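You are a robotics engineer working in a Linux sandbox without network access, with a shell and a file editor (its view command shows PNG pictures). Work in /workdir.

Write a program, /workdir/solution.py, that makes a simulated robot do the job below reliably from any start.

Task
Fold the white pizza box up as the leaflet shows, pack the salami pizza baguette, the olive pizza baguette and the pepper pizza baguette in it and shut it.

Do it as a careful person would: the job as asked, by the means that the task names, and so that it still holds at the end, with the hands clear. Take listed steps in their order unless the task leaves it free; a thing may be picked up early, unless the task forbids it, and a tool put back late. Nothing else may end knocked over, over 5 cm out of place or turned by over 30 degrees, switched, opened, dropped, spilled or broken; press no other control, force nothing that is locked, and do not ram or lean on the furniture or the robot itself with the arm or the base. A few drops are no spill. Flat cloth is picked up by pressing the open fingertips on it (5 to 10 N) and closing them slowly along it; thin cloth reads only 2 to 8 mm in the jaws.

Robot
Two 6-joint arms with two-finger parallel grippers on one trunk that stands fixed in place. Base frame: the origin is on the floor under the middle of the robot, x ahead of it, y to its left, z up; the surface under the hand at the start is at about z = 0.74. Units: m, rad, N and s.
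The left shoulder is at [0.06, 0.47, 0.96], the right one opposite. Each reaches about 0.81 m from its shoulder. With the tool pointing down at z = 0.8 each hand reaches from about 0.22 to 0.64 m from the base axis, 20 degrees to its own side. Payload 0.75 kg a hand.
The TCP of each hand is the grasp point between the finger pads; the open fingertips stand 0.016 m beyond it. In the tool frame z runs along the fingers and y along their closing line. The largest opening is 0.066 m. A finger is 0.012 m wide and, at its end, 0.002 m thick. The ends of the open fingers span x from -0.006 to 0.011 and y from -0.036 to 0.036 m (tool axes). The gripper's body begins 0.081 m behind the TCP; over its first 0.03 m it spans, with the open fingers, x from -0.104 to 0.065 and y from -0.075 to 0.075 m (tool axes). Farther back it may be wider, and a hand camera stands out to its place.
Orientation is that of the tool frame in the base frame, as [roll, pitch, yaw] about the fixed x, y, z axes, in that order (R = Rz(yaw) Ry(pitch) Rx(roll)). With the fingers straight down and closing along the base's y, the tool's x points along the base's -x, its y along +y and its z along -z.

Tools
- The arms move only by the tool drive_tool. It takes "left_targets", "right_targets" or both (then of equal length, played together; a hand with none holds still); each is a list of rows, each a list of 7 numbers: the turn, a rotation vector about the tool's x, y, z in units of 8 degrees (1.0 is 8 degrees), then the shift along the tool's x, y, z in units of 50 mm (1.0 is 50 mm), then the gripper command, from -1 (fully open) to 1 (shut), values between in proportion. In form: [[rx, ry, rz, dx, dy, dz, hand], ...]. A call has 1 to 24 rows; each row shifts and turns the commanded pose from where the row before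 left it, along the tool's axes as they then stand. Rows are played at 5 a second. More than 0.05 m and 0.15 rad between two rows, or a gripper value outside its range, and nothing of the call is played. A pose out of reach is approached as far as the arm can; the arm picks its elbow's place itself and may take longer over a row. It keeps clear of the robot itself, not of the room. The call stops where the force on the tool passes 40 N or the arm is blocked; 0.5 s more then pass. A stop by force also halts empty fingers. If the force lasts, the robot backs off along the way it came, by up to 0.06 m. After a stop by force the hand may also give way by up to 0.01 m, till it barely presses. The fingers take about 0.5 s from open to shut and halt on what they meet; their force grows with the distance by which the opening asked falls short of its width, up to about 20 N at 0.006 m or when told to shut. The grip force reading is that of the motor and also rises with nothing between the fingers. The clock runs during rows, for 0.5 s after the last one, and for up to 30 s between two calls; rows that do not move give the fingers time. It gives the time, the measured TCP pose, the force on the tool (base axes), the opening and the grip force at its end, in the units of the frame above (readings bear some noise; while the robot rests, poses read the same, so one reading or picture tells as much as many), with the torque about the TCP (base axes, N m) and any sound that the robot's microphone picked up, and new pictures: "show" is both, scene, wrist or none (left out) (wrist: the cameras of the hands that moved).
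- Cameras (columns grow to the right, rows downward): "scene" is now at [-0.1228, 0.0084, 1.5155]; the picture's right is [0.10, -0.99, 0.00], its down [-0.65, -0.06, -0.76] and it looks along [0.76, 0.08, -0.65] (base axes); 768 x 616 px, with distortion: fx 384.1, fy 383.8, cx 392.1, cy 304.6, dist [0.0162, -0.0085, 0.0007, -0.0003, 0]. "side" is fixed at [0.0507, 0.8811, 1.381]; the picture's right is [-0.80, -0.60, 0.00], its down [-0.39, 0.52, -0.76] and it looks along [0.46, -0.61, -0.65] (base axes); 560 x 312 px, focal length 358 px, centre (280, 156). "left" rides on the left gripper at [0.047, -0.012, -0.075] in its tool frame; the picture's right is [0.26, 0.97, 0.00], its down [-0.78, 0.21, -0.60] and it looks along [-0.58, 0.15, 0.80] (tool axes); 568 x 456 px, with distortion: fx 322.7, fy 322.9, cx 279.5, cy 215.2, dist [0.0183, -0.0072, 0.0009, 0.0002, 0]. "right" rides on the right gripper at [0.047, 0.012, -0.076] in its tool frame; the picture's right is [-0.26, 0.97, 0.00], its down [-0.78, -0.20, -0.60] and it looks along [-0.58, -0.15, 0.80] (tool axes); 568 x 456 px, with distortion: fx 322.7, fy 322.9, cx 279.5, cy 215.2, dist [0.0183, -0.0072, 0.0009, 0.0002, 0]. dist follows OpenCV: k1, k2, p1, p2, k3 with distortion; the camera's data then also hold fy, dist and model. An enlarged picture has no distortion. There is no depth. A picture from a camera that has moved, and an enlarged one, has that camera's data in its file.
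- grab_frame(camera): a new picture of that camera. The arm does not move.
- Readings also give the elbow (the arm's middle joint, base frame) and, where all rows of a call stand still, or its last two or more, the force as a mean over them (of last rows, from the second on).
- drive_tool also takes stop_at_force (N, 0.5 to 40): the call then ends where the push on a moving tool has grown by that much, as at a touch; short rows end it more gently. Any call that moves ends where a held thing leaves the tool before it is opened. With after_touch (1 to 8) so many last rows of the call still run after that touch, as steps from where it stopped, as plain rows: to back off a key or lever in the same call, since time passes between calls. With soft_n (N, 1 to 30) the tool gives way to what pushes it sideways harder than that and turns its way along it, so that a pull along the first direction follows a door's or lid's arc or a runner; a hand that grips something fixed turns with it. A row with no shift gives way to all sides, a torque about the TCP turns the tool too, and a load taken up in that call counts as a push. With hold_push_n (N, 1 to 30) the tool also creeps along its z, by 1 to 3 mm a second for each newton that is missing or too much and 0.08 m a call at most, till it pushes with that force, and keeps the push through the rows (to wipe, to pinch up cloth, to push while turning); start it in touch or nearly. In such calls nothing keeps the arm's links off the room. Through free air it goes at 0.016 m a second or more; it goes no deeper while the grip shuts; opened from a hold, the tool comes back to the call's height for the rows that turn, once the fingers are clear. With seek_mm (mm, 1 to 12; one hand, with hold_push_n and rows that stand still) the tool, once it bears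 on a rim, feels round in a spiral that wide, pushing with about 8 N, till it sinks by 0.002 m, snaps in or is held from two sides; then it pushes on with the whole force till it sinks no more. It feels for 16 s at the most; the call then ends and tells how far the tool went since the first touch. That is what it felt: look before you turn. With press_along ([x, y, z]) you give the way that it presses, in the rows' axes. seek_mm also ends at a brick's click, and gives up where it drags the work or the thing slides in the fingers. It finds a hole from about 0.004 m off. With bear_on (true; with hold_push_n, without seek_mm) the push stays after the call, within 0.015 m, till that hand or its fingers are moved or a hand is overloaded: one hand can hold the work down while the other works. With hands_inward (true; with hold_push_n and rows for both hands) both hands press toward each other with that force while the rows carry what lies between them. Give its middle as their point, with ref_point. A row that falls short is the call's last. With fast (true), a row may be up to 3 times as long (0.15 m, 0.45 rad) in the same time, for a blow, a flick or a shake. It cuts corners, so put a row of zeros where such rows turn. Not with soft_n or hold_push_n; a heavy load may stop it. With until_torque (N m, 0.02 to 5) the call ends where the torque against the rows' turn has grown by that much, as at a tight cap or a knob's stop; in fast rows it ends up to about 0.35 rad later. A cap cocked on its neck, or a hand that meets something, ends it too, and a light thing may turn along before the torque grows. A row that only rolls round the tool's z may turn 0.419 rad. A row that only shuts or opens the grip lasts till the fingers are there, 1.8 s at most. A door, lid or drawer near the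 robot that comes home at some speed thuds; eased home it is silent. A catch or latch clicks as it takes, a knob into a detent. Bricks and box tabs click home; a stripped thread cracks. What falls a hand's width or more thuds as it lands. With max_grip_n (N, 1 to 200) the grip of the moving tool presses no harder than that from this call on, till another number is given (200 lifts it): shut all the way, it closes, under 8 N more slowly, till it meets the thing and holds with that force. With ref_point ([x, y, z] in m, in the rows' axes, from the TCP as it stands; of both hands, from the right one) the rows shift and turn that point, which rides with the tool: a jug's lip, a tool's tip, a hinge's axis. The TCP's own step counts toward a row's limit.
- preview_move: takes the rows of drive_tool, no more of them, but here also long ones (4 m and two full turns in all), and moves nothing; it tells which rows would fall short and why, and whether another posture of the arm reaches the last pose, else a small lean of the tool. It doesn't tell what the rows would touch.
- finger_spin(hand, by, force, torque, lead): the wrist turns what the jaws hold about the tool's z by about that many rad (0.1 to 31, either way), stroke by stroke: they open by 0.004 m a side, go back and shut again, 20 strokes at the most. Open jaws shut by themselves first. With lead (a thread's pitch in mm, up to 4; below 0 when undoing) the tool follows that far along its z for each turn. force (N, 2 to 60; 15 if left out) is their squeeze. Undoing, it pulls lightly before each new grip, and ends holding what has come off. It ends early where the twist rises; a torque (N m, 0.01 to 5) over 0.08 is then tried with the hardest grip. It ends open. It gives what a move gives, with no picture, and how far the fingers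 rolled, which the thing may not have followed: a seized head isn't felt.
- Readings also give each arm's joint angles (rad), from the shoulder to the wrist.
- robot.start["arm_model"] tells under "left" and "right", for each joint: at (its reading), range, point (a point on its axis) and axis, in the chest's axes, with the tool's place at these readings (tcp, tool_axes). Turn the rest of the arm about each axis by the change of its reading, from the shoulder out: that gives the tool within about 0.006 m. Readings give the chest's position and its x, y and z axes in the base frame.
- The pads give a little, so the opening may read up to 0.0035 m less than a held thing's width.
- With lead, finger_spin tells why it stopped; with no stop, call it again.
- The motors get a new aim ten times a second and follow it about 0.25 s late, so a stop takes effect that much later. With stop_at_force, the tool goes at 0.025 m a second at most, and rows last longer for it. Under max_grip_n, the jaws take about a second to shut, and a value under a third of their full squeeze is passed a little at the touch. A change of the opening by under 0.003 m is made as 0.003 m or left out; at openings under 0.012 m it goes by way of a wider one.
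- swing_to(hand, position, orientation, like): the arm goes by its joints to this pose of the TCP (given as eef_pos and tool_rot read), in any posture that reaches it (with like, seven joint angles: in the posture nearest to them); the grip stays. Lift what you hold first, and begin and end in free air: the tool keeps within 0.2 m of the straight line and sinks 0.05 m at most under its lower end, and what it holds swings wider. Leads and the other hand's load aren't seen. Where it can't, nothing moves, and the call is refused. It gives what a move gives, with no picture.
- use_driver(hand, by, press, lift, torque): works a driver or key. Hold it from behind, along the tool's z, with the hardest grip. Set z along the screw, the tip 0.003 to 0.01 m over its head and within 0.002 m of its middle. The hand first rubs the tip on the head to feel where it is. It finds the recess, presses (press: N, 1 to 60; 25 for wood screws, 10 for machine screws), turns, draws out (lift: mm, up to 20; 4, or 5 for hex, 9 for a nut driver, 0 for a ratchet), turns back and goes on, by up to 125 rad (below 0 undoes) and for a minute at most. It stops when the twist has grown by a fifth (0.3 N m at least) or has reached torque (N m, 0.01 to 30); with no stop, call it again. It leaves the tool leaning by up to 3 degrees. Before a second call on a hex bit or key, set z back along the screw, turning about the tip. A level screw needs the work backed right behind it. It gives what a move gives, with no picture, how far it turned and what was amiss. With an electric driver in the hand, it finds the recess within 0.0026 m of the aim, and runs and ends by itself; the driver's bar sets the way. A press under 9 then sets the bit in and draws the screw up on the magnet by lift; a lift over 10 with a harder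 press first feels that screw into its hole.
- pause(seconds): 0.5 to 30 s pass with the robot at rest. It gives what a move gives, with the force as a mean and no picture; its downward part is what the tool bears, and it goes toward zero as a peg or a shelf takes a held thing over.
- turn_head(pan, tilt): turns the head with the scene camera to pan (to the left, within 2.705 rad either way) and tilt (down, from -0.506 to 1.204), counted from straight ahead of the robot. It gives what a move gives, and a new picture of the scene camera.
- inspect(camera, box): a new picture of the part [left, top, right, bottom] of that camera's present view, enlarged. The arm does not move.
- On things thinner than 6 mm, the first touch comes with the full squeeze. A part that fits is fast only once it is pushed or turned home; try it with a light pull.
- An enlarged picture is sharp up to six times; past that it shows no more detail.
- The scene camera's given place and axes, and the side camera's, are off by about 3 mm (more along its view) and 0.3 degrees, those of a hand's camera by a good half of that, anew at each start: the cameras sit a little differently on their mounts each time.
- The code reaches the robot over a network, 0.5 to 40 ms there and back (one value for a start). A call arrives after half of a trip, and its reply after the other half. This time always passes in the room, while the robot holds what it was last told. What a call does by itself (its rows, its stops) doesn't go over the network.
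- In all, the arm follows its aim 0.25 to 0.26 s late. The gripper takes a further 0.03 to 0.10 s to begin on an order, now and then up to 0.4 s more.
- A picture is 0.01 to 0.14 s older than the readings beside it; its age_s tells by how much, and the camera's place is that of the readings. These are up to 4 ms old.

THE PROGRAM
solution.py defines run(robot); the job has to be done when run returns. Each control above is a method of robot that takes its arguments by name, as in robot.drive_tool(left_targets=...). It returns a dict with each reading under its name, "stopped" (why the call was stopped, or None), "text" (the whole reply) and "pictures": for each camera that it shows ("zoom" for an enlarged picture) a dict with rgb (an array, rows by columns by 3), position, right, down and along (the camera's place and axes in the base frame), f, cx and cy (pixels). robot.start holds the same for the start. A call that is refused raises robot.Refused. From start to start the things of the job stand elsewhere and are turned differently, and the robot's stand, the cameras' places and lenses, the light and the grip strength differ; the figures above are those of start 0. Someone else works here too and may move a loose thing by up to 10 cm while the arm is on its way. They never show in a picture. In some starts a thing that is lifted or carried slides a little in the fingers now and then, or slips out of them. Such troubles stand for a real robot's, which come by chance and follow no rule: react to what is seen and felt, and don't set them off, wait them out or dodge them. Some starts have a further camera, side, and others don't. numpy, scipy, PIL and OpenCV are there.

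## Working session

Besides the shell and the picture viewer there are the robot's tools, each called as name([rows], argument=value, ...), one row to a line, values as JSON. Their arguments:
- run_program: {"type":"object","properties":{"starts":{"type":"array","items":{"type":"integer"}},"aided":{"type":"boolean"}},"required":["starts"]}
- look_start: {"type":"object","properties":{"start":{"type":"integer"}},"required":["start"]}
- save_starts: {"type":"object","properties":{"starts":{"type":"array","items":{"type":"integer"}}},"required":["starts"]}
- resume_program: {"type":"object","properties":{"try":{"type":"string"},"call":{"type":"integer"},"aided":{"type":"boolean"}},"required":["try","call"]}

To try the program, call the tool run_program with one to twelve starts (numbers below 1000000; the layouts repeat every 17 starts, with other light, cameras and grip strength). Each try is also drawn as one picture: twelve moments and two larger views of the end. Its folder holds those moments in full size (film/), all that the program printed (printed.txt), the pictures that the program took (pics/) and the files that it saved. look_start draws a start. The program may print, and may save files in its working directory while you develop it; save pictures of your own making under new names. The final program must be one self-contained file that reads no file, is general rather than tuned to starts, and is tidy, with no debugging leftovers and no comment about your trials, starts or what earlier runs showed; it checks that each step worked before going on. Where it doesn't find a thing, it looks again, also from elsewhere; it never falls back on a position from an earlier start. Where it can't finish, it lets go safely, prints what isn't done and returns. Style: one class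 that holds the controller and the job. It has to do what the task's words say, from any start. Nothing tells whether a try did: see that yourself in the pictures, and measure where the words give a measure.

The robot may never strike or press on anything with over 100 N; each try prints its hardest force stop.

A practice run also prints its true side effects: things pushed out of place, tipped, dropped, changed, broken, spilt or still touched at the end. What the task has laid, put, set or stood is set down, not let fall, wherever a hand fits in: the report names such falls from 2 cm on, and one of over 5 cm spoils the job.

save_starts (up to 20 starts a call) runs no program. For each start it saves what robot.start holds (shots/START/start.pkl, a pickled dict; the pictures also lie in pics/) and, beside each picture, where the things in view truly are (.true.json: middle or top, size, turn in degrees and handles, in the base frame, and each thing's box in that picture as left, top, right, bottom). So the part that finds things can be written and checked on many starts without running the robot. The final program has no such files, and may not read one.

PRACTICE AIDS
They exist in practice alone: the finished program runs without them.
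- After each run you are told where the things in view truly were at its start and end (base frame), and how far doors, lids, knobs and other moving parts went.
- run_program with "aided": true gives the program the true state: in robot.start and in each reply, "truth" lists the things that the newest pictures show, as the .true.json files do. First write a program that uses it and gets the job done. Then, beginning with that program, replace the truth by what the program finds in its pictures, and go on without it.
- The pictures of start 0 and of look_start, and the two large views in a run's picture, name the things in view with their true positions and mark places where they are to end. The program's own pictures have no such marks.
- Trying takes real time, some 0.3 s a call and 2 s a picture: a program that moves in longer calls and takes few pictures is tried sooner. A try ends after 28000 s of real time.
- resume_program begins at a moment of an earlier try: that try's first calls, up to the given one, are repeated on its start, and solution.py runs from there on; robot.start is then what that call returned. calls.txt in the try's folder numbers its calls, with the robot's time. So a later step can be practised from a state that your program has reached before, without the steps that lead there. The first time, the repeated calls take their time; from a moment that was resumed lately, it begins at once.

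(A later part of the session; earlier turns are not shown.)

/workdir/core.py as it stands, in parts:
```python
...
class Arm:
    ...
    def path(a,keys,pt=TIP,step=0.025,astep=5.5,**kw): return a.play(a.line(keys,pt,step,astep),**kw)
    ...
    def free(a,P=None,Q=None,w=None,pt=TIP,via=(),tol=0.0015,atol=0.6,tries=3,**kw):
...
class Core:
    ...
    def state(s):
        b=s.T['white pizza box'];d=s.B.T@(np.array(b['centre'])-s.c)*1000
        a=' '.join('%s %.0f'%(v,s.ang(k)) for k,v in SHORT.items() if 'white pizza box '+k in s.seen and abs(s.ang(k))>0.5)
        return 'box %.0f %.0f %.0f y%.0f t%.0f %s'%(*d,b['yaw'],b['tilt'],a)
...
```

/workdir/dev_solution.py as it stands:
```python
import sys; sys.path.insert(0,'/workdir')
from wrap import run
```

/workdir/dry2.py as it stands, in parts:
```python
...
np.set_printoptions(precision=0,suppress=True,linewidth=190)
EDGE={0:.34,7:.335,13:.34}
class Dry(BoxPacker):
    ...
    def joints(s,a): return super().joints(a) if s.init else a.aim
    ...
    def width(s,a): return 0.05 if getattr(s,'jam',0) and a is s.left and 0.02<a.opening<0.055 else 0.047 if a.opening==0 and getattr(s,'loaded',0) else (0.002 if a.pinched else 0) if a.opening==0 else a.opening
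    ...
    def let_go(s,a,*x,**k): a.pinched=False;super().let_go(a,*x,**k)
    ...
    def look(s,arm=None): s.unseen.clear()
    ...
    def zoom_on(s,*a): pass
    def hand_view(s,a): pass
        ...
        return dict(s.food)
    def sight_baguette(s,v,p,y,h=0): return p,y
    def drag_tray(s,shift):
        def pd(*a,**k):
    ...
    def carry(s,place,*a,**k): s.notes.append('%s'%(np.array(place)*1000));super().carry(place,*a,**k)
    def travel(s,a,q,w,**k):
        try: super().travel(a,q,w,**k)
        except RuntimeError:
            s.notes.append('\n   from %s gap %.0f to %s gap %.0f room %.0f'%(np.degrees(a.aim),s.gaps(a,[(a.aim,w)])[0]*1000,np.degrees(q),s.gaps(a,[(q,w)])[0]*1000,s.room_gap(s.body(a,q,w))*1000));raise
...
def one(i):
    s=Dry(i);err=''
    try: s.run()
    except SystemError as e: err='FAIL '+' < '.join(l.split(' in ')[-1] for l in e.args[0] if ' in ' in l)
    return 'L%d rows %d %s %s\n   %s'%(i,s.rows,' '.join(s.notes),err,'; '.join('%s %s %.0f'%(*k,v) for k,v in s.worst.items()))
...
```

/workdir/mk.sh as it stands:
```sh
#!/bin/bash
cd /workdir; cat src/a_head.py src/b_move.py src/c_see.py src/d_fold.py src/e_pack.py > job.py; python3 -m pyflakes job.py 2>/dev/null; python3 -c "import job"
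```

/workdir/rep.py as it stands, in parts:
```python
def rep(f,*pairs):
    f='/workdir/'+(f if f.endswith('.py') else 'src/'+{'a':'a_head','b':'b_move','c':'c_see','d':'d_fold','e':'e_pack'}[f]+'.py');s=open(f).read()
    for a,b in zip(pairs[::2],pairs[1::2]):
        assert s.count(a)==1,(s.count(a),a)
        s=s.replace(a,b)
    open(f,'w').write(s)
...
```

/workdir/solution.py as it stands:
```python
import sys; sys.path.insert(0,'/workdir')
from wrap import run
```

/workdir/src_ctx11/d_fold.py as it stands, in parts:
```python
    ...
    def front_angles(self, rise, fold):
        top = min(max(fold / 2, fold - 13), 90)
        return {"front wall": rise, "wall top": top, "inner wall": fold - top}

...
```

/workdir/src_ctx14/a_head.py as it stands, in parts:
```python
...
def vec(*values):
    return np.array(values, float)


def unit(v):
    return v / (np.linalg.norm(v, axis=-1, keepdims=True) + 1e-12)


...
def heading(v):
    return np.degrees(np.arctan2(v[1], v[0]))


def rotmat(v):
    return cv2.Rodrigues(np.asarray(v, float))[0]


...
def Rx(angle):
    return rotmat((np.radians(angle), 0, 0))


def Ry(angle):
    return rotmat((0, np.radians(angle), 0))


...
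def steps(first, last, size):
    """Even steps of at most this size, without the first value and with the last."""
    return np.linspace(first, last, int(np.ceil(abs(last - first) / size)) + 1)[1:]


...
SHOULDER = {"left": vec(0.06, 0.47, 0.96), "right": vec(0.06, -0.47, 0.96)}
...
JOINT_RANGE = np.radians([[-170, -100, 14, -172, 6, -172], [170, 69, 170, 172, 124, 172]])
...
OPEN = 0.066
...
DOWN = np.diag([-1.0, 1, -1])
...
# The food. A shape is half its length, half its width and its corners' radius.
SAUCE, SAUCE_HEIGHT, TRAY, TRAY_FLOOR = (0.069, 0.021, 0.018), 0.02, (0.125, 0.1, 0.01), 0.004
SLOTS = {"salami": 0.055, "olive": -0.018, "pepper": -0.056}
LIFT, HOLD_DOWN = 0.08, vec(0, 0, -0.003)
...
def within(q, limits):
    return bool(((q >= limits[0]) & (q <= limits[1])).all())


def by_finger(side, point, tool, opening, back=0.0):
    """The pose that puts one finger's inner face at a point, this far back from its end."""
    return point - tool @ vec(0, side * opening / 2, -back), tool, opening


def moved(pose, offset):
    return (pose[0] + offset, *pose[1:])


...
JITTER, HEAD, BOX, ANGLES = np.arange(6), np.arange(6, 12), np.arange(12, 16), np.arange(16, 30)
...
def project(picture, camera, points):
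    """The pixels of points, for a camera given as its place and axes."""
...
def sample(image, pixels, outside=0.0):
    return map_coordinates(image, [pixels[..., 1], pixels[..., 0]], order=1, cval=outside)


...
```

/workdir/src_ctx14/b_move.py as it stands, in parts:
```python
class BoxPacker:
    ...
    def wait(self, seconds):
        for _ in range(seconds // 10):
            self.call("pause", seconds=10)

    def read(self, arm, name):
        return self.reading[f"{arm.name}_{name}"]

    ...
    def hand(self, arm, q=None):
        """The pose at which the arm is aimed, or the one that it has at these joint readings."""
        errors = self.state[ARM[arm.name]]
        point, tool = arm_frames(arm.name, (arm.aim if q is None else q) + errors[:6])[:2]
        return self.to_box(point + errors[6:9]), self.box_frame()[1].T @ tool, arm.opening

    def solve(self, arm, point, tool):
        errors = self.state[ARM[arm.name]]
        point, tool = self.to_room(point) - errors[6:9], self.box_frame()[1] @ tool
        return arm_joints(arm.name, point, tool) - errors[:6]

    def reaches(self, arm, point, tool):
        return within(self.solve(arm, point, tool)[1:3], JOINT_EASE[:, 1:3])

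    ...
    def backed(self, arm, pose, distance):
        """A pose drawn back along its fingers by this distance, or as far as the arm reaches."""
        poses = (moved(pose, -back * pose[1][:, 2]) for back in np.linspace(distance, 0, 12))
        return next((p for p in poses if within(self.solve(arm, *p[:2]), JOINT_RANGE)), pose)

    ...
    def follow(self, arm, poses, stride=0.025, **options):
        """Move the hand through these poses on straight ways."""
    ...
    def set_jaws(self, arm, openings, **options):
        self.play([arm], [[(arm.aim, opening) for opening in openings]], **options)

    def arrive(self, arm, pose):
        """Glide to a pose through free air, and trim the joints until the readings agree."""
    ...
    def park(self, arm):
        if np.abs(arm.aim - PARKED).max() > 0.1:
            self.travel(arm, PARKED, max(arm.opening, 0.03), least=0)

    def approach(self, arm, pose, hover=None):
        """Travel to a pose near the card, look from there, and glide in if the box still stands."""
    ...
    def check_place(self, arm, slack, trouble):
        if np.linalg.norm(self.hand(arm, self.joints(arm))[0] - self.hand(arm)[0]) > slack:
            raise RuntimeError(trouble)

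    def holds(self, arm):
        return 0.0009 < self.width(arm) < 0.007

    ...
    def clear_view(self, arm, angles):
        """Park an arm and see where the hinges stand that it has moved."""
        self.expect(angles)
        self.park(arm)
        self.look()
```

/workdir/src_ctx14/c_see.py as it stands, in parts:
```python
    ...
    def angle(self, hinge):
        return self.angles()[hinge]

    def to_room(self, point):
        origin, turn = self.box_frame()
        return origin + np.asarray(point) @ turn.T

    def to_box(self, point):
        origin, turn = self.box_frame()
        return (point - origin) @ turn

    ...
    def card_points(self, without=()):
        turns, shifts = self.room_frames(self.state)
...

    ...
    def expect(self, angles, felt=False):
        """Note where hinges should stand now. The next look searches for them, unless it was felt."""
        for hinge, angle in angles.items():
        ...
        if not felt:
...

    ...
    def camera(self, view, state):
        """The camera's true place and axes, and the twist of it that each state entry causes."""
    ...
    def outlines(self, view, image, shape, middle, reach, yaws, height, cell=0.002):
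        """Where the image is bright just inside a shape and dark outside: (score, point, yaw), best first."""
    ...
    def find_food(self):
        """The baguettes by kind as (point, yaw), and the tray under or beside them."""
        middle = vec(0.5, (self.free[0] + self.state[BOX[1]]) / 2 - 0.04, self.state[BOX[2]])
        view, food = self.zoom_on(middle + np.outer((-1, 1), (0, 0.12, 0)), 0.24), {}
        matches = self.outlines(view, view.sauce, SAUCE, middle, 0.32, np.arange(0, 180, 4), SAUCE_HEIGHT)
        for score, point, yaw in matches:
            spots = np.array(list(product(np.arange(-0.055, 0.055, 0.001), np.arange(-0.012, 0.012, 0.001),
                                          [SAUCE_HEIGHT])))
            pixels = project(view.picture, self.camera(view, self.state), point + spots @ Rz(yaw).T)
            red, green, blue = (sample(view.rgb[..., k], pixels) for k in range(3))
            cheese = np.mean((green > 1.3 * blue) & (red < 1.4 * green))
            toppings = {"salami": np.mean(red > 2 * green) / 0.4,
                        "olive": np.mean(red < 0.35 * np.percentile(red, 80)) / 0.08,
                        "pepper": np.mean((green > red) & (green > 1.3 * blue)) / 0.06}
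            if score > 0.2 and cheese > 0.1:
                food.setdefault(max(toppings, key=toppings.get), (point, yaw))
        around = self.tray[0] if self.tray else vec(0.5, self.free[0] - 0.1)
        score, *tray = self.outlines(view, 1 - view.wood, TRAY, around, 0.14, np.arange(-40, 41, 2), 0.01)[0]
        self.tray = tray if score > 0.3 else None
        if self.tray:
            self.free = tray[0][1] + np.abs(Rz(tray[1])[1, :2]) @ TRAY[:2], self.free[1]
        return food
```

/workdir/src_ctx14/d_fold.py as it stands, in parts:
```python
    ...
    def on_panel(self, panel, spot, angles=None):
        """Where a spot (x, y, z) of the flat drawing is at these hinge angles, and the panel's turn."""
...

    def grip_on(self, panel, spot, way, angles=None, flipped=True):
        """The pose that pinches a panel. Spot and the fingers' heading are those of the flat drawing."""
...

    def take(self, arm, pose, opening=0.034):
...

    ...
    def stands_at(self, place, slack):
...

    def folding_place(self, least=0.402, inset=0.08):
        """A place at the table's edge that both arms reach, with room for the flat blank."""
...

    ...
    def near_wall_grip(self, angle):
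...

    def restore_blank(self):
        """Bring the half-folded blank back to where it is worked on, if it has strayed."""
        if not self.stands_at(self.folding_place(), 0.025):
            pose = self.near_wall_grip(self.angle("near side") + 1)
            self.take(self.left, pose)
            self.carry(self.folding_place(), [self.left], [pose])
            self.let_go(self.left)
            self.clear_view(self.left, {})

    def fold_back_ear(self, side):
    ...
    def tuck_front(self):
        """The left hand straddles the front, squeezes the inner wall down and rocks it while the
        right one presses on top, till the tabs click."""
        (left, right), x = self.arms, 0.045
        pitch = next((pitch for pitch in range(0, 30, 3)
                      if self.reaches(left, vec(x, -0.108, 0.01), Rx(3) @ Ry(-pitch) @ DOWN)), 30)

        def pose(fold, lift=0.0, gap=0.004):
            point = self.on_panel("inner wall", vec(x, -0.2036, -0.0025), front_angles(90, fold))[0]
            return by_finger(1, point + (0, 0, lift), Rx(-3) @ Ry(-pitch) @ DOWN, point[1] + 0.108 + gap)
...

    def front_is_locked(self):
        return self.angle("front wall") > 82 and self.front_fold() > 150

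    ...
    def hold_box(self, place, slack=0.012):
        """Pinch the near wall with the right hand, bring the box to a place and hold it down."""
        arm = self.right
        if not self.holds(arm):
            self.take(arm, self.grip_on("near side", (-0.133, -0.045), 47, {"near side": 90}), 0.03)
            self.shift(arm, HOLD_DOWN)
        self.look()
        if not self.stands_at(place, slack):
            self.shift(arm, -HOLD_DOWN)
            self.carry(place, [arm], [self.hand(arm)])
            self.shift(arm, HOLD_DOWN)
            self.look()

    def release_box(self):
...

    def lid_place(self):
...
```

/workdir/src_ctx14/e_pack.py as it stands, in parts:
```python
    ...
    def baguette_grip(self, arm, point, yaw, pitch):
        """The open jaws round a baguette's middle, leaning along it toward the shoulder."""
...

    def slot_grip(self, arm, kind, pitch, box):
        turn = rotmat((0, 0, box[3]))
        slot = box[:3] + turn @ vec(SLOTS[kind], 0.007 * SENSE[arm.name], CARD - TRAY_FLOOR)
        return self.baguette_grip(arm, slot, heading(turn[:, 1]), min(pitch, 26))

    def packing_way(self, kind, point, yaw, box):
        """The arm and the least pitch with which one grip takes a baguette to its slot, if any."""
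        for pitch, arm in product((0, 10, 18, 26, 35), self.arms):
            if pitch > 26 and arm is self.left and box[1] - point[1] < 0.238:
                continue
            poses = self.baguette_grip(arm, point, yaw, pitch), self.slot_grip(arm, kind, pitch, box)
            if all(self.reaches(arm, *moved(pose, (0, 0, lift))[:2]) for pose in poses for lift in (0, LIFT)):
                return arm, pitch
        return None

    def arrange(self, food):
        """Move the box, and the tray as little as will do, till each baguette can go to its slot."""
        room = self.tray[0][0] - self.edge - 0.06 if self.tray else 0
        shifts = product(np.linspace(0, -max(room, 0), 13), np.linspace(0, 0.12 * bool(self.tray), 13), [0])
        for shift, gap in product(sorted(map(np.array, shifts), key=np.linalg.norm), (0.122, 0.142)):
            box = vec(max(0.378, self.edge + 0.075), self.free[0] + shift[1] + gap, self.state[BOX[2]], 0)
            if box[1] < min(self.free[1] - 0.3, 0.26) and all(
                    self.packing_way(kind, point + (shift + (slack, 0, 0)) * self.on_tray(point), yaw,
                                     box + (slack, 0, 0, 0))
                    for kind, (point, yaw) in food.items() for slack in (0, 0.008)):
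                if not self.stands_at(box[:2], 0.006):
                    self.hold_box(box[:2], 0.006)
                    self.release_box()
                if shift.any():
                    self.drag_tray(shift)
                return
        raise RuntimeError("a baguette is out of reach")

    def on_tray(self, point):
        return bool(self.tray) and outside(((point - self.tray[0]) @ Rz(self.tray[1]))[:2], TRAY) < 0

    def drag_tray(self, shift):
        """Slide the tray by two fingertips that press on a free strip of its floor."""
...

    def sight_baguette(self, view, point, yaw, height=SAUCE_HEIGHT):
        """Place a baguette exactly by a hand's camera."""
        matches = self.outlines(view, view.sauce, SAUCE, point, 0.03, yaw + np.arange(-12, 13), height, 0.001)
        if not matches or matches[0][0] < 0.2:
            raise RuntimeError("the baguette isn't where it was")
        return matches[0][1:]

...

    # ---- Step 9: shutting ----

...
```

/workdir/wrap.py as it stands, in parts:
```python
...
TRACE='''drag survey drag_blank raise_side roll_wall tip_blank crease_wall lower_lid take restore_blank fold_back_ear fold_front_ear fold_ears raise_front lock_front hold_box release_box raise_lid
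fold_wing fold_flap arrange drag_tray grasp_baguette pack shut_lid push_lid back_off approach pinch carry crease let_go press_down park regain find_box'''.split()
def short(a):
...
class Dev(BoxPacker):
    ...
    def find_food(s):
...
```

```bash
cd /workdir; cat rep.py | head -30; cat mk.sh; python3 - <<'E'
from rep import rep, between
rep('a','(0.069, 0.021, 0.018), 0.02, (0.125','(0.069, 0.021, 0.018), 0.0245, (0.125',
 'SLOTS = {"salami": 0.055, "olive": -0.018, "pepper": -0.056}','SLOTS = {"salami": 0.051, "olive": -0.051, "pepper": 0.0}')
rep('c','''            toppings = {"salami": np.mean(red > 2 * green) / 0.4,
                        "olive": np.mean(red < 0.35 * np.percentile(red, 80)) / 0.08,
                        "pepper": np.mean((green > red) & (green > 1.3 * blue)) / 0.06}
            if score > 0.2 and cheese > 0.1:''','''            light = red / np.percentile(red, 80)
            toppings = {"salami": np.mean(red > 2 * green) / 0.48, "olive": np.mean(light < 0.35) / 0.13,
                        "pepper": np.mean((green > red) & (green > 1.3 * blue) & (light < 0.75)) / 0.15}
            if score > 0.27 and cheese > 0.1:''')
src=open('src/d_fold.py').read()
a=src.index('        """The left hand straddles the front, squeezes');b=src.index('    def front_is_locked')
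new='''        """The left hand straddles the front, squeezes the inner wall down and rocks it till the tabs click."""
        (left, right), x = self.arms, 0.045
        pitch = next((pitch for pitch in range(0, 30, 3)
                      if self.reaches(left, vec(x, -0.108, 0.01), Rx(3) @ Ry(-pitch) @ DOWN)), 30)

        def pose(fold, lift=0.0, gap=0.004):
            point = self.on_panel("inner wall", vec(x, -0.2036, -0.0025), front_angles(90, fold))[0]
            return by_finger(1, point + (0, 0, lift), Rx(-3) @ Ry(-pitch) @ DOWN, point[1] + 0.108 + gap)

        self.approach(left, pose(105, 0.025, 0.011), pose(105, 0.06, 0.011))
        self.follow(left, [pose(105, 0, 0.011)] + [pose(fold) for fold in (110, 114, 118)], stride=0.008)
        aside = vec(-0.085, -0.125, 0.085), self.hand(right)[1], 0.006
        self.follow(right, [aside, self.backed(right, aside, 0.06)])
        self.heard = ""
        self.follow(left, [pose(fold, -0.003) for fold in steps(118, 136, 5)], may_stop=True)
        self.check_place(left, 0.018, "the fingers have landed on the front wall")
        self.wait(20)
        self.follow(left, [pose(fold, -0.004, 0.002) for fold in (*steps(136, 160, 5), 160, 160)], may_stop=True)
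        self.wait(20)
        self.follow(left, [(*pose(fold, 0, 0)[:2], 0.0) for fold in (165, 170, 175, 180, 180, 180)]
                    + [(*pose(180, lift, 0)[:2], 0.0) for lift in (0.002, 0.004, 0.006, 0.008, 0.008)],
                    may_stop=True)
        for swing in range(10, 19):
            for tool in (Rx(roll) @ Ry(-pitch) @ DOWN for roll in (-swing, 3) if self.heard.count("click") < 2 or roll > 0):
                point = by_finger(-1, vec(x, -0.108, 0.013), tool, self.width(left))[0]
                self.follow(left, [(point, tool, 0.0)] * 3, stride=0.002, may_stop=True)
            if self.heard.count("click") >= 2:
                break
        self.expect(front_angles(90, 180) if "click" in self.heard else front_angles(50, 115))
        self.follow(left, [(vec(x, -0.116, 0.018), Ry(-pitch) @ DOWN, OPEN)], stride=0.003, may_stop=True)
        self.let_go(left, OPEN, 0.07)
        self.park(left)
        self.clear_view(right, {})

'''.replace('''            for tool in (Rx(roll) @ Ry(-pitch) @ DOWN for roll in (-swing, 3) if self.heard.count("click") < 2 or roll > 0):
''','''            for tool in (Rx(roll) @ Ry(-pitch) @ DOWN for roll in (-swing, 3)):
''')
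open('src/d_fold.py','w').write(src[:a]+new+src[b:])
rep('d','''    def restore_blank(self):
        """Bring the half-folded blank back to where it is worked on, if it has strayed."""
        if not self.stands_at(self.folding_place(), 0.025):
            pose = self.near_wall_grip(self.angle("near side") + 1)
            self.take(self.left, pose)
            self.carry(self.folding_place(), [self.left], [pose])
            self.let_go(self.left)
            self.clear_view(self.left, {})
''','''    def fetch_box(self, place):
        pose = self.near_wall_grip(self.angle("near side") + 1)
        self.take(self.left, pose)
        self.carry(place, [self.left], [pose])
        self.let_go(self.left)
        self.clear_view(self.left, {})

    def restore_blank(self):
        """Bring the half-folded blank back to where it is worked on, if it has strayed."""
        if not self.stands_at(self.folding_place(), 0.025):
            self.fetch_box(self.folding_place())
''','''            self.take(arm, self.grip_on("near side", (-0.133, -0.045), 47, {"near side": 90}), 0.03)
''','''            pose = self.grip_on("near side", (-0.133, -0.045), 47, {"near side": 90})
            if not within(self.solve(arm, *pose[:2]), JOINT_RANGE):
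                self.fetch_box(self.lid_place())
            self.take(arm, pose, 0.03)
''')
src=open('src/e_pack.py').read()
a=src.index('    def slot_grip');b=src.index('    def on_tray')
src=src[:a]+'''    def slot_grip(self, arm, kind, pitch, box):
        turn = rotmat((0, 0, box[3]))
        slot = box[:3] + turn @ vec(SLOTS[kind], 0, 0.002)
        return (*self.baguette_grip(arm, slot, heading(turn[:, 1]), pitch)[:2], 0.0)

    def packing_way(self, kind, point, yaw, box, margins=(0.016, 0)):
        """The arm and the least pitch with which one grip takes a baguette to its slot, if any."""
        for margin, pitch, arm in product(margins, (0, 10, 18, 26), self.arms):
            shoulder = self.to_box(SHOULDER[arm.name])
            poses = self.baguette_grip(arm, point, yaw, pitch), self.slot_grip(arm, kind, pitch, box)
            if all(self.reaches(arm, tip + margin * unit(tip - shoulder) + (0, 0, lift), tool)
                   for tip, tool, _ in poses for lift in (0, LIFT)):
                return arm, pitch
        return None

    def arrange(self, food):
        """Move the box, and the tray as little as will do, till each baguette can go to its slot."""
        room = self.tray[0][0] - self.edge - 0.06 if self.tray else 0
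        shifts = product(np.linspace(0, -max(room, 0), 13), np.linspace(0, 0.14 * bool(self.tray), 15), [0])
        for margin, shift in product((0.016, 0.004), sorted(map(np.array, shifts), key=np.linalg.norm)):
            box = vec(max(0.378, self.edge + 0.075), self.free[0] + shift[1] + 0.124, self.state[BOX[2]], 0)
            if box[1] < min(self.free[1] - 0.3, 0.26) and all(
                    self.packing_way(kind, point + shift * self.on_tray(point), yaw, box, [margin])
                    for kind, (point, yaw) in food.items()):
                if not self.stands_at(box[:2], 0.008):
                    self.hold_box(box[:2], 0.008)
                    self.release_box()
                if shift.any():
                    self.drag_tray(shift)
                return
        raise RuntimeError("a baguette is out of reach")

'''+src[b:]
a=src.index('    def sight_baguette');b=src.index('    # ---- Step 9')
src=src[:a]+'''    def sight_baguette(self, view, point, yaw):
        """Place a baguette exactly by a hand's camera."""
        matches = self.outlines(view, view.sauce, SAUCE, point, 0.03, yaw + np.arange(-12, 13), SAUCE_HEIGHT, 0.001)
        if not matches or matches[0][0] < 0.2:
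            raise RuntimeError("the baguette isn't where it was")
        return matches[0][1:]

    def descend(self, arm, pose):
        """Come straight down with empty fingers, and on by as much as the arm stays above the pose."""
        self.arrive(arm, moved(pose, (0, 0, 0.028)))
        self.follow(arm, [pose], stride=0.006)
        above = self.hand(arm, self.joints(arm))[0][2] - pose[0][2]
        if above > 0.003:
            self.shift(arm, (0, 0, -min(above, 0.007)), stride=0.003)

    def grasp_baguette(self, arm, point, yaw, pitch):
        hover = moved(self.baguette_grip(arm, point, yaw, pitch), (0, 0, LIFT))
        self.travel(arm, self.solve(arm, *hover[:2]), OPEN)
        self.descend(arm, self.baguette_grip(arm, *self.sight_baguette(self.hand_view(arm), point, yaw), pitch))
        for _ in range(3):
            self.set_jaws(arm, [0] * 8, max_grip_n=4.5)
            if self.width(arm) < 0.052:
                break
            self.shift(arm, (0, 0, 0.002))
        self.shift(arm, (0, 0, LIFT), stride=0.012)
        self.check_load(arm)

    def check_load(self, arm):
        if not 0.036 < self.width(arm) < 0.054:
            raise RuntimeError("the baguette isn't in the hand")

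    def make_room(self, arm, slot):
        """Open the jaws between the two baguettes in the box, so that the third one fits there."""
        self.approach(arm, moved(slot, (0, 0, LIFT)), moved(slot, (0, 0, LIFT)))
        self.descend(arm, slot)
        self.set_jaws(arm, [*steps(0, OPEN, 0.005), OPEN], max_grip_n=200)
        if self.width(arm) < 0.06:
            raise RuntimeError("the baguettes don't give way")
        self.set_jaws(arm, [0.05] * 2)
        self.shift(arm, (0, 0, LIFT), stride=0.012)

    def pack(self, kind):
        """Take one baguette from the tray and set it down in its slot."""
        self.placed.discard(kind)
        self.look()
        food = self.find_food()
        wanted = {name: food[name] for name in SLOTS if name in food and name not in self.placed}
        if kind not in wanted:
            raise RuntimeError(f"the {kind} baguette is not to be seen")
        if not all(self.packing_way(name, *at, self.state[BOX]) for name, at in wanted.items()):
            self.arrange(wanted)
            wanted = self.find_food()
        way = kind in wanted and self.packing_way(kind, *wanted[kind], self.state[BOX])
        if not way:
            raise RuntimeError(f"the {kind} baguette is out of reach")
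        arm, pitch = way
        slot = self.slot_grip(arm, kind, pitch, self.state[BOX])
        if len(self.placed) == 2 and np.abs(self.to_box(wanted[kind][0])[:2]).max() > 0.1:
            self.make_room(arm, slot)
        self.grasp_baguette(arm, *wanted[kind], pitch)
        for _ in range(2):
            self.follow(arm, [moved(slot, (0, 0, LIFT))], stride=0.015)
            self.look()
        self.arrive(arm, moved(slot, (0, 0, 0.03)))
        self.check_load(arm)
        self.follow(arm, [slot], stride=0.005)
        self.set_jaws(arm, [0.058] * 4, max_grip_n=200)
        self.placed.add(kind)
        self.shift(arm, (0, 0, LIFT), stride=0.012)
        self.clear_view(arm, {})

    def is_packed(self, kind):
        """Whether the baguette was set down and food, not bare card, is seen in its slot."""
        if kind not in self.placed:
            return False
        view = self.zoom_on(self.card_points(), 0.05)
        spots = self.to_room([(SLOTS[kind], y, SAUCE_HEIGHT) for y in np.arange(-0.045, 0.045, 0.001)])
        return sample(view.card, project(view.picture, self.camera(view, self.state), spots)).mean() < 0.6

'''+src[b:]
open('src/e_pack.py','w').write(src)
rep('dry2.py','EDGE={0:.34,7:.335,13:.34}','EDGE={0:.352,7:.345,13:.35}','    def sight_baguette(s,v,p,y,h=0): return p,y','    def sight_baguette(s,v,p,y,h=0): return p,y\n    def is_packed(s,k): return k in s.placed')
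rep('wrap.py','arrange drag_tray','arrange make_room fetch_box drag_tray')
E
./mk.sh; python3 dry2.py | cut -c1-420
```

```text
def rep(f,*pairs):
    f='/workdir/'+(f if f.endswith('.py') else 'src/'+{'a':'a_head','b':'b_move','c':'c_see','d':'d_fold','e':'e_pack'}[f]+'.py');s=open(f).read()
    for a,b in zip(pairs[::2],pairs[1::2]):
        assert s.count(a)==1,(s.count(a),a)
        s=s.replace(a,b)
    open(f,'w').write(s)
def between(part,a,b,new):
    f='/workdir/src/'+{'a':'a_head','b':'b_move','c':'c_see','d':'d_fold','e':'e_pack'}[part]+'.py';s=open(f).read()
    i=s.index(a);j=s.index(b,i);open(f,'w').write(s[:i]+new+s[j:])
#!/bin/bash
cd /workdir; cat src/a_head.py src/b_move.py src/c_see.py src/d_fold.py src/e_pack.py > job.py; python3 -m pyflakes job.py 2>/dev/null; python3 -c "import job"
Trying to shut the lid: the left arm finds no free way.
The box is folded, packed and shut.
The box is folded, packed and shut.
The box is folded, packed and shut.
The box is folded, packed and shut.
The box is folded, packed and shut.
The box is folded, packed and shut.
The box is folded, packed and shut.
The box is folded, packed and shut.
The box is folded, packed and shut.
The box is folded, packed and shut.
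The box is folded, packed and shut.
The box is folded, packed and shut.
The box is folded, packed and shut.
The box is folded, packed and shut.
The box is folded, packed and shut.
The box is folded, packed and shut.
L0 rows 3130 [432. 232.] [432. 190.] [442. 127.] [442. 170.] [427. 256.] tray [-128.  130.] l0 l0 l26 tray [ 128. -130.] 
   from [-28. -14. 104.   0.  90.   0.] gap 190 to [ 18.   6. 135.  32.  38.  83.] gap 1 room 76 FAIL approach < travel < travel
   hold_box/carry r q1 -0; hold_box r q1 -0; release_box r q1 -0; drag r room -24; lift_off r room -4
L1 rows 3222 [402. 297.] [402. 207.] [410. 192.] [410. 192.] [378. 231.] tray [-26.  40.] l0 l10 l26 tray [ 26. -40.] [418. 192.] 
   tip_blank r room -2; roll_wall l jump -22; fold_front_ear hands 18; fold_wing l q2 -0; lower_lid r room 9; shut_lid hands 12; push_lid hands 14
L2 rows 3266 [402. 244.] [402. 190.] [410. 139.] [410. 170.] [378. 218.] tray [-86.  80.] l26 l10 l0 tray [ 86. -80.] [418. 170.] 
   tip_blank r room -2; roll_wall l jump -22; fold_wing l q2 -1; drag r room -11; lift_off r room 9; lower_lid r room 9; shut_lid hands 12; push_lid hands 14
L3 rows 3315 [402. 200.] [402. 190.] [410.  65.] [410. 170.] [378.  84.] tray [-162.   20.] l26 r18 r26 tray [162. -20.] [418. 140.] 
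   roll_wall l jump -22; fold_wing l q2 -1; shut_lid hands 12; push_lid hands 14
L4 rows 3303 [402. 224.] [402. 190.] [410. 119.] [410. 170.] [378. 228.] tray [-95. 110.] l0 l10 l26 tray [  95. -110.] [418. 170.] 
   tip_blank r room -2; roll_wall l jump -22; fold_wing l q2 -1; drag r room -11; lift_off r room 9; shut_lid hands 12; push_lid hands 14
L5 rows 3333 [402. 210.] [402. 190.] [410. 105.] [410. 170.] [378. 234.] tray [-145.  130.] l0 l10 l26 tray [ 145. -130.] [418. 170.] 
   tip_blank r room -2; roll_wall l jump -22; fold_wing l q2 -1; drag r room -17; lift_off r room 3; shut_lid hands 12; push_lid hands 14
L6 rows 3361 [402. 217.] [402. 190.] [410. 112.] [410. 170.] [378. 201.] tray [-118.   90.] l0 l10 l26 tray [118. -90.] [418. 170.] 
   survey/travel l q2 -0; tip_blank r room -2; roll_wall l jump -22; fold_wing l q2 -1; drag r room -11; lift_off r room 9; shut_lid hands 12; push_lid hands 14
L7 rows 3288 [425. 284.] [425. 194.] [435. 179.] [435. 179.] [420. 258.] tray [-94.  80.] l0 l0 l26 tray [ 94. -80.] [470. 179.] 
   fold_front_ear hands 16; hold_box/carry r q1 1; hold_box r q1 0; release_box r q1 0; drag r room -14; lift_off r room -4; lower_lid r room 9; shut_lid hands 12; push_lid hands 14
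L8 rows 3360 [402. 206.] [402. 190.] [410. 101.] [410. 170.] [378. 210.] tray [-98. 110.] l0 l10 l26 tray [  98. -110.] [418. 170.] 
   tip_blank r room -2; roll_wall l jump -22; raise_front/carry r jump -28; fold_wing l q2 -1; drag r room -11; lift_off r room 9; shut_lid hands 12; push_lid hands 14
L9 rows 3326 [402. 220.] [402. 190.] [410. 115.] [410. 170.] [378. 194.] tray [-84.  80.] l26 l10 l0 tray [ 84. -80.] [418. 170.] 
   tip_blank r room -2; roll_wall l jump -22; fold_wing l q2 -1; drag r room -8; lift_off r room 9; shut_lid hands 12; push_lid hands 14
L10 rows 3184 [402. 334.] [402. 244.] [410. 229.] [410. 229.] [378. 248.] tray [-41.  20.] l26 l10 l0 tray [ 41. -20.] [418. 229.] 
   tip_blank r room -2; roll_wall l jump -23; fold_front_ear hands 20; fold_wing l q2 2; descend l room 9; grasp_baguette l room 9; lower_lid r room 9; shut_lid hands 12; push_lid hands 14
L11 rows 3292 [402. 211.] [402. 190.] [410. 106.] [410. 170.] [378. 205.] tray [-117.  100.] l26 l10 l0 tray [ 117. -100.] [418. 170.] 
   tip_blank r room -2; roll_wall l jump -22; fold_wing l q2 -1; drag r room -11; lift_off r room 9; shut_lid hands 12; push_lid hands 14
L12 rows 3264 [402.  95.] [375.  95.] [410. -70.] [410. 170.] [378. -71.] r0 r0 r0 [418.   5.] 
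   tuck_front/travel hands 19; tuck_front hands 18; fold_wing l q2 -1; shut_lid hands 12; push_lid hands 14
L13 rows 3328 [430. 272.] [430. 190.] [440. 167.] [440. 170.] [425. 236.] tray [-83.  70.] l0 l10 l26 tray [ 83. -70.] [475. 170.] 
   fold_front_ear hands 14; drag r room -11; lift_off r room 9; lower_lid r room 9; shut_lid hands 12; push_lid hands 14
L14 rows 3140 [402. 178.] [402. 178.] [410.  13.] [410. 170.] [378.  12.] r18 r0 r26 [418.  88.] 
   fold_wing l q2 -1; shut_lid hands 12; push_lid hands 14
L15 rows 3302 [402. 265.] [402. 190.] [410. 160.] [410. 170.] [378. 249.] tray [-127.   90.] l0 l10 l26 tray [127. -90.] [418. 170.] 
   tip_blank r room -2; roll_wall l jump -22; fold_wing l q2 -1; drag r room -24; lift_off r room -4; lower_lid r room 9; shut_lid hands 12; push_lid hands 14
L16 rows 3328 [402. 200.] [402. 190.] [410.  57.] [410. 170.] [378.  86.] tray [-158.   30.] l26 r18 r26 tray [158. -30.] [418. 132.] 
   roll_wall l jump -22; fold_wing l q2 -1; shut_lid hands 12; push_lid hands 14
```

```bash
cd /workdir; python3 - <<'E'
from rep import rep
rep('e','''        for margin, shift in product((0.016, 0.004), sorted(map(np.array, shifts), key=np.linalg.norm)):''','''        for margin, shift in product((0.016, 0.01, 0.003), sorted(map(np.array, shifts), key=np.linalg.norm)):''',
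'''            if box[1] < min(self.free[1] - 0.3, 0.26) and all(''','''            if box[1] < self.free[1] - 0.3 and np.hypot(*(box[:2] - SHOULDER["right"][:2])) < 0.8 and all(''')
rep('d','''    def near_wall_grip(self, angle):
        return self.grip_on("near side", (-0.132, 0.035), -20, {"near side": angle})
''','''    def near_wall_grip(self, angle):
        y = -0.05 if self.front_is_locked() else 0.035
        return self.grip_on("near side", (-0.132, y), -20, {"near side": angle})
''')
E
./mk.sh; cat > /tmp/d3.py <<'E'
import sys;sys.path.insert(0,'/workdir')
from dry2 import *
import dry2
class D3(Dry):
    def hold_box(s,place,*a):
        if not s.holds(s.right): s.state[BOX[:2]]=(0.5,0.26)
        super().hold_box(place,*a)
dry2.Dry=D3
for i in (0,4): print(dry2.one(i))
E
python3 /tmp/d3.py | cut -c1-500;  python3 dry2.py 0 7 13 10 15| cut -c1-420
```

```text
The box is folded, packed and shut.
L0 rows 3608 [432. 232.] [432. 190.] [442. 170.] [442. 127.] [442. 170.] [442. 170.] [427. 236.] tray [-140.  110.] l0 l10 l26 tray [ 140. -110.] [442. 170.] [477. 170.] 
   drag r room -24; lift_off r room -4; shut_lid hands 12; push_lid hands 14
The box is folded, packed and shut.
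L4 rows 3567 [402. 224.] [402. 190.] [410. 170.] [410. 119.] [410. 170.] [410. 170.] [378. 228.] tray [-95. 110.] l0 l10 l26 tray [  95. -110.] [410. 170.] 
   tip_blank r room -2; roll_wall l jump -22; fold_wing l q2 -1; drag r room -11; lift_off r room 9; shut_lid hands 12; push_lid hands 14
Trying to pack the salami baguette: a baguette is out of reach.
The box is folded, packed and shut.
The box is folded, packed and shut.
The box is folded, packed and shut.
The box is folded, packed and shut.
L0 rows 3347 [432. 232.] [432. 190.] [442. 127.] [442. 170.] [427. 236.] tray [-140.  110.] l0 l10 l26 tray [ 140. -110.] [477. 170.] 
   drag r room -24; lift_off r room -4; shut_lid hands 12; push_lid hands 14
L7 rows 2313 [425. 284.] [425. 194.] [435. 179.] [435. 179.] FAIL pack < pack < arrange
   fold_front_ear hands 16
L13 rows 3328 [430. 272.] [430. 190.] [440. 167.] [440. 170.] [425. 236.] tray [-83.  70.] l0 l10 l26 tray [ 83. -70.] [475. 170.] 
   fold_front_ear hands 14; drag r room -11; lift_off r room 9; lower_lid r room 9; shut_lid hands 12; push_lid hands 14
L10 rows 3184 [402. 334.] [402. 244.] [410. 229.] [410. 229.] [378. 248.] tray [-41.  20.] l26 l10 l0 tray [ 41. -20.] [418. 229.] 
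   tip_blank r room -2; roll_wall l jump -23; fold_front_ear hands 20; fold_wing l q2 2; descend l room 9; grasp_baguette l room 9; lower_lid r room 9; shut_lid hands 12; push_lid hands 14
L15 rows 3302 [402. 265.] [402. 190.] [410. 160.] [410. 170.] [378. 249.] tray [-127.   90.] l0 l10 l26 tray [127. -90.] [418. 170.] 
   tip_blank r room -2; roll_wall l jump -22; fold_wing l q2 -1; drag r room -24; lift_off r room -4; lower_lid r room 9; shut_lid hands 12; push_lid hands 14
```

```bash
cd /workdir; python3 - <<'E'
from rep import rep
rep('e','''product((0.016, 0.01, 0.003), sorted''','''product((0.016, 0.004), sorted''',
'''            if box[1] < self.free[1] - 0.3 and np.hypot(*(box[:2] - SHOULDER["right"][:2])) < 0.8 and all(''','''            if box[1] < min(self.free[1] - 0.3, 0.29) and all(''',
'''                if not self.stands_at(box[:2], 0.008):
                    self.hold_box(box[:2], 0.008)
                    self.release_box()
''','''                self.move_box(box[:2])
''','''    def on_tray(self, point):''','''    def move_box(self, place):
        if self.stands_at(place, 0.008):
            return
        if np.hypot(*(place - SHOULDER["right"][:2])) > 0.79:
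            self.fetch_box(place)
        else:
            self.hold_box(place, 0.008)
            self.release_box()

    def on_tray(self, point):''','[*steps(0, OPEN, 0.005), OPEN]','[*steps(0, 0.063, 0.005), 0.063]','self.width(arm) < 0.06:','self.width(arm) < 0.058:')
rep('d','''            if not within(self.solve(arm, *pose[:2]), JOINT_RANGE):
                self.fetch_box(self.lid_place())
            self.take(arm, pose, 0.03)''','''            if not within(self.solve(arm, *moved(pose, (0, 0.008, -0.003))[:2]), JOINT_RANGE):
                self.fetch_box(self.lid_place())
            self.take(arm, pose, 0.027)''','''        self.take(self.left, pose)
        self.carry(place''','''        self.take(self.left, pose, 0.028)
        self.carry(place''')
E
./mk.sh; python3 dry2.py 0 7 13 10 15 1| cut -c1-420; echo '{"until":15,"oracle":false,"misses":6,"film":[]}' > dev.json; cmp solution.py dev_solution.py
```

```text
The box is folded, packed and shut.
The box is folded, packed and shut.
The box is folded, packed and shut.
The box is folded, packed and shut.
The box is folded, packed and shut.
The box is folded, packed and shut.
L0 rows 3432 [432. 232.] [432. 190.] [442. 127.] [442. 170.] [427. 256.] tray [-128.  130.] l0 l0 l26 tray [ 128. -130.] [442. 170.] [477. 170.] 
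   drag r room -24; lift_off r room -4; shut_lid hands 12; push_lid hands 14
L7 rows 3360 [425. 284.] [425. 194.] [435. 179.] [435. 179.] [420. 268.] tray [-102.   90.] l0 l0 l26 tray [102. -90.] [435. 179.] [470. 179.] 
   fold_front_ear hands 16; drag r room -21; lift_off r room -4; lower_lid r room 9; shut_lid hands 12; push_lid hands 14
L13 rows 3320 [430. 272.] [430. 190.] [440. 167.] [440. 170.] [425. 236.] tray [-83.  70.] l0 l10 l26 tray [ 83. -70.] [475. 170.] 
   fold_front_ear hands 14; drag r room -11; lift_off r room 9; lower_lid r room 9; shut_lid hands 12; push_lid hands 14
L10 rows 3183 [402. 334.] [402. 244.] [410. 229.] [410. 229.] [378. 248.] tray [-41.  20.] l26 l10 l0 tray [ 41. -20.] [418. 229.] 
   tip_blank r room -2; roll_wall l jump -23; fold_front_ear hands 20; fold_wing l q2 2; descend l room 9; grasp_baguette l room 9; lower_lid r room 9; shut_lid hands 12; push_lid hands 14
L15 rows 3301 [402. 265.] [402. 190.] [410. 160.] [410. 170.] [378. 249.] tray [-127.   90.] l0 l10 l26 tray [127. -90.] [418. 170.] 
   tip_blank r room -2; roll_wall l jump -22; fold_wing l q2 -1; drag r room -24; lift_off r room -4; lower_lid r room 9; shut_lid hands 12; push_lid hands 14
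L1 rows 3221 [402. 297.] [402. 207.] [410. 192.] [410. 192.] [378. 231.] tray [-26.  40.] l0 l10 l26 tray [ 26. -40.] [418. 192.] 
   tip_blank r room -2; roll_wall l jump -22; fold_front_ear hands 18; fold_wing l q2 -0; lower_lid r room 9; shut_lid hands 12; push_lid hands 14
```

run_program(starts=[74,75,76,77,78,79,80,81,82,83,84,85], aided=true)

```text
start 74: the program ran to its end; ended at 1654 s after 687 calls; force stops 0; side effects: baguette olive broken; picture: runs/077_start74/film.png
truly, at the start (base frame, m): white pizza box middle [0.462, 0.227, 0.741], turned 19.0 degrees; salami pizza baguette middle [0.414, -0.111, 0.754], turned -88.0 degrees; white pizza box inside top [0.462, 0.228, 0.743], turned 19.0 degrees; olive pizza baguette middle [0.494, -0.113, 0.754], turned -90.0 degrees; pepper pizza baguette middle [0.574, -0.116, 0.754], turned -92.0 degrees; baking tray middle [0.494, -0.113, 0.746], turned -90.0 degrees; white pizza box left front ear middle [0.38, 0.059, 0.741], turned to 0.0 degrees (shut 90.0, open 0.0); white pizza box left side middle [0.338, 0.185, 0.741], turned to 0.0 degrees (shut 90.0, open 0.0); white pizza box left back ear middle [0.297, 0.309, 0.741], turned to 0.0 degrees (shut 90.0, open 0.0); white pizza box inner wall middle [0.521, 0.05, 0.741], turned to 0.0 degrees (shut 90.0, open 0.0); white pizza box wall top middle [0.513, 0.076, 0.741], turned to -0.0 degrees (shut 90.0, open 0.0); white pizza box front wall middle [0.504, 0.102, 0.741], turned to -0.0 degrees (shut 90.0, open 0.0); white pizza box back wall middle [0.421, 0.351, 0.741], turned to -0.0 degrees (shut 90.0, open 0.0); blue t-shirt middle [0.49, -0.395, 0.779], its own corners (two of the hem, then the upper outer ends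) [[0.409, -0.39, 0.746], [0.485, -0.372, 0.745], [0.506, -0.493, 0.745], [0.429, -0.322, 0.747]], the middle of its top edge [0.582, -0.448, 0.746], 17% lying open; white tub middle [0.481, -0.405, 0.777], turned -90.0 degrees; white pizza box left lid wing middle [0.264, 0.435, 0.741], turned to 0.0 degrees (shut 90.0, open 0.0)
truly, at the end (base frame, m): white pizza box middle [0.415, 0.179, 0.741], turned 1.0 degrees; salami pizza baguette middle [0.478, 0.17, 0.753], turned -99.0 degrees; white pizza box inside top [0.415, 0.18, 0.743], turned 1.0 degrees; olive pizza baguette middle [0.354, 0.166, 0.749], turned -85.0 degrees; pepper pizza baguette middle [0.415, 0.18, 0.753], turned -88.0 degrees; blue t-shirt middle [0.49, -0.395, 0.779], its own corners (two of the hem, then the upper outer ends) [[0.409, -0.39, 0.746], [0.485, -0.372, 0.745], [0.506, -0.493, 0.745], [0.429, -0.322, 0.747]], the middle of its top edge [0.582, -0.448, 0.746], 17% lying open; white tub middle [0.481, -0.405, 0.777], turned -90.0 degrees; green shorts middle [0.477, 0.867, 0.777], its own corners (two of the hem, then the upper outer ends) [[0.425, 0.876, 0.745], [0.43, 0.759, 0.745], [0.538, 0.744, 0.747], [0.565, 0.894, 0.747]], the middle of its top edge [0.493, 0.789, 0.745], 18% lying open; red tub middle [0.476, 0.858, 0.777], turned -90.0 degrees; white pizza box left back ear middle [0.334, 0.281, 0.766], turned to 89.9 degrees (shut 90.0, open 0.0)
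truly, parts that move: white pizza box left front ear turns from 90 (shut) to 0 (open) degrees: 0 at the start, -13.7 to 145.3 on the way, 89.6 at the end; white pizza box left side turns from 90 (shut) to 0 (open) degrees: 0 at the start, 0 to 142.4 on the way, 89.4 at the end; white pizza box left back ear turns from 90 (shut) to 0 (open) degrees: 0 at the start, -14 to 150.1 on the way, 89.9 at the end; white pizza box inner wall turns from 90 (shut) to 0 (open) degrees: 0 at the start, 0 to 110.3 on the way, 88.3 at the end; white pizza box wall top turns from 90 (shut) to 0 (open) degrees: -0 at the start, -0.1 to 97.4 on the way, 90.9 at the end; white pizza box front wall turns from 90 (shut) to 0 (open) degrees: -0 at the start, -0.4 to 90.6 on the way, 89.4 at the end; white pizza box back wall turns from 90 (shut) to 0 (open) degrees: -0 at the start, -0.3 to 90.5 on the way, 90.5 at the end; white pizza box left lid wing turns from 90 (shut) to 0 (open) degrees: 0 at the start, 0 to 144.5 on the way, 87.9 at the end
Trying to pack the olive baguette: the arm was stopped: stopped in row 5 (left hand): the held thing left the tool; the commanded pose is now the measured one.
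Trying to pack the olive baguette: the arm was stopped: stopped in row 6 (left hand): the held thing left the tool; the commanded pose is now the measured one.
Trying to pack the olive baguette: the baguette isn't in the hand.
The box is folded, packed and shut.

start 75: the program ran to its end; ended at 1687 s after 692 calls; force stops 0; side effects: none; picture: runs/077_start75/film.png
truly, at the start (base frame, m): white pizza box middle [0.522, 0.278, 0.741], turned -16.0 degrees; salami pizza baguette middle [0.427, -0.048, 0.754], turned -94.0 degrees; white pizza box inside top [0.522, 0.279, 0.743], turned -16.0 degrees; olive pizza baguette middle [0.507, -0.059, 0.754], turned -96.0 degrees; pepper pizza baguette middle [0.586, -0.07, 0.754], turned -98.0 degrees; white pizza box left side middle [0.396, 0.313, 0.741], turned to 0.0 degrees (shut 90.0, open 0.0); white pizza box left front ear middle [0.36, 0.186, 0.741], turned to -0.0 degrees (shut 90.0, open 0.0); white pizza box front wall middle [0.486, 0.151, 0.741], turned to -0.0 degrees (shut 90.0, open 0.0); white pizza box left back ear middle [0.431, 0.439, 0.741], turned to 0.0 degrees (shut 90.0, open 0.0); white pizza box back wall middle [0.558, 0.404, 0.741], turned to -0.0 degrees (shut 90.0, open 0.0); white pizza box wall top middle [0.479, 0.125, 0.741], turned to -0.0 degrees (shut 90.0, open 0.0); white pizza box inner wall middle [0.471, 0.098, 0.741], turned to 0.0 degrees (shut 90.0, open 0.0); white pizza box right side middle [0.648, 0.242, 0.741], turned to 0.0 degrees (shut 90.0, open 0.0); white pizza box right front ear middle [0.612, 0.115, 0.741], turned to -0.0 degrees (shut 90.0, open 0.0); white pizza box right back ear middle [0.683, 0.368, 0.741], turned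 to 0.0 degrees (shut 90.0, open 0.0); baking tray middle [0.507, -0.059, 0.746], turned -96.0 degrees
truly, at the end (base frame, m): white pizza box middle [0.463, 0.193, 0.741], turned 0.0 degrees; salami pizza baguette middle [0.53, 0.186, 0.753], turned -96.0 degrees; white pizza box inside top [0.463, 0.194, 0.743], turned 0.0 degrees; olive pizza baguette middle [0.401, 0.189, 0.753], turned -86.0 degrees; pepper pizza baguette middle [0.464, 0.192, 0.753], turned -91.0 degrees; white pizza box left back ear middle [0.385, 0.296, 0.766], turned to 90.4 degrees (shut 90.0, open 0.0); blue t-shirt middle [0.54, -0.345, 0.779], its own corners (two of the hem, then the upper outer ends) [[0.459, -0.34, 0.746], [0.535, -0.322, 0.745], [0.556, -0.443, 0.745], [0.479, -0.272, 0.747]], the middle of its top edge [0.632, -0.398, 0.746], 17% lying open
truly, parts that move: white pizza box left side turns from 90 (shut) to 0 (open) degrees: 0 at the start, 0 to 141.3 on the way, 89.4 at the end; white pizza box left front ear turns from 90 (shut) to 0 (open) degrees: -0 at the start, -11.3 to 155.5 on the way, 89.6 at the end; white pizza box front wall turns from 90 (shut) to 0 (open) degrees: -0 at the start, -0.5 to 90.7 on the way, 89.4 at the end; white pizza box left back ear turns from 90 (shut) to 0 (open) degrees: 0 at the start, -11.6 to 150.8 on the way, 90.4 at the end; white pizza box back wall turns from 90 (shut) to 0 (open) degrees: -0 at the start, -0.6 to 90.5 on the way, 90.5 at the end; white pizza box wall top turns from 90 (shut) to 0 (open) degrees: -0 at the start, -0.2 to 97.4 on the way, 88.2 at the end; white pizza box inner wall turns from 90 (shut) to 0 (open) degrees: 0 at the start, 0 to 110 on the way, 90.9 at the end; white pizza box right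 side turns from 90 (shut) to 0 (open) degrees: 0 at the start, 0 to 143.5 on the way, 89.4 at the end
The box is folded, packed and shut.

start 76: the program ran to its end; ended at 1652 s after 700 calls; force stops 0; side effects: none; picture: runs/077_start76/film.png
truly, at the start (base frame, m): white pizza box middle [0.473, 0.233, 0.741], turned 12.0 degrees; salami pizza baguette middle [0.404, -0.127, 0.754], turned -86.0 degrees; white pizza box inside top [0.472, 0.235, 0.743], turned 12.0 degrees; olive pizza baguette middle [0.484, -0.128, 0.754], turned -88.0 degrees; pepper pizza baguette middle [0.564, -0.129, 0.754], turned -90.0 degrees; baking tray middle [0.484, -0.128, 0.746], turned -88.0 degrees; white pizza box left side middle [0.345, 0.206, 0.741], turned to 0.0 degrees (shut 90.0, open 0.0); white pizza box back wall middle [0.445, 0.362, 0.741], turned to -0.0 degrees (shut 90.0, open 0.0); white pizza box left back ear middle [0.317, 0.334, 0.741], turned to 0.0 degrees (shut 90.0, open 0.0); blue t-shirt middle [0.49, -0.395, 0.779], its own corners (two of the hem, then the upper outer ends) [[0.409, -0.39, 0.746], [0.485, -0.372, 0.745], [0.506, -0.493, 0.745], [0.429, -0.322, 0.747]], the middle of its top edge [0.582, -0.448, 0.746], 17% lying open; white pizza box front wall middle [0.5, 0.105, 0.741], turned to -0.0 degrees (shut 90.0, open 0.0); white pizza box left front ear middle [0.372, 0.076, 0.741], turned to -0.0 degrees (shut 90.0, open 0.0); white tub middle [0.481, -0.405, 0.777], turned -90.0 degrees; white pizza box inner wall middle [0.512, 0.051, 0.741], turned to 0.0 degrees (shut 90.0, open 0.0); white pizza box wall top middle [0.506, 0.078, 0.741], turned to -0.0 degrees (shut 90.0, open 0.0); white pizza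 box right side middle [0.601, 0.261, 0.741], turned to 0.0 degrees (shut 90.0, open 0.0)
truly, at the end (base frame, m): white pizza box middle [0.416, 0.175, 0.741], turned 4.0 degrees; salami pizza baguette middle [0.484, 0.178, 0.753], turned -96.0 degrees; white pizza box inside top [0.416, 0.176, 0.743], turned 4.0 degrees; olive pizza baguette middle [0.355, 0.17, 0.753], turned -82.0 degrees; pepper pizza baguette middle [0.416, 0.179, 0.753], turned -86.0 degrees; blue t-shirt middle [0.49, -0.395, 0.779], its own corners (two of the hem, then the upper outer ends) [[0.409, -0.39, 0.746], [0.485, -0.372, 0.745], [0.506, -0.493, 0.745], [0.429, -0.322, 0.747]], the middle of its top edge [0.582, -0.448, 0.746], 17% lying open; white tub middle [0.481, -0.405, 0.777], turned -90.0 degrees; green shorts middle [0.477, 0.867, 0.777], its own corners (two of the hem, then the upper outer ends) [[0.425, 0.876, 0.745], [0.43, 0.759, 0.745], [0.538, 0.744, 0.747], [0.565, 0.894, 0.747]], the middle of its top edge [0.493, 0.789, 0.745], 18% lying open; red tub middle [0.476, 0.858, 0.777], turned -90.0 degrees; white pizza box left back ear middle [0.33, 0.272, 0.766], turned to 92.1 degrees (shut 90.0, open 0.0)
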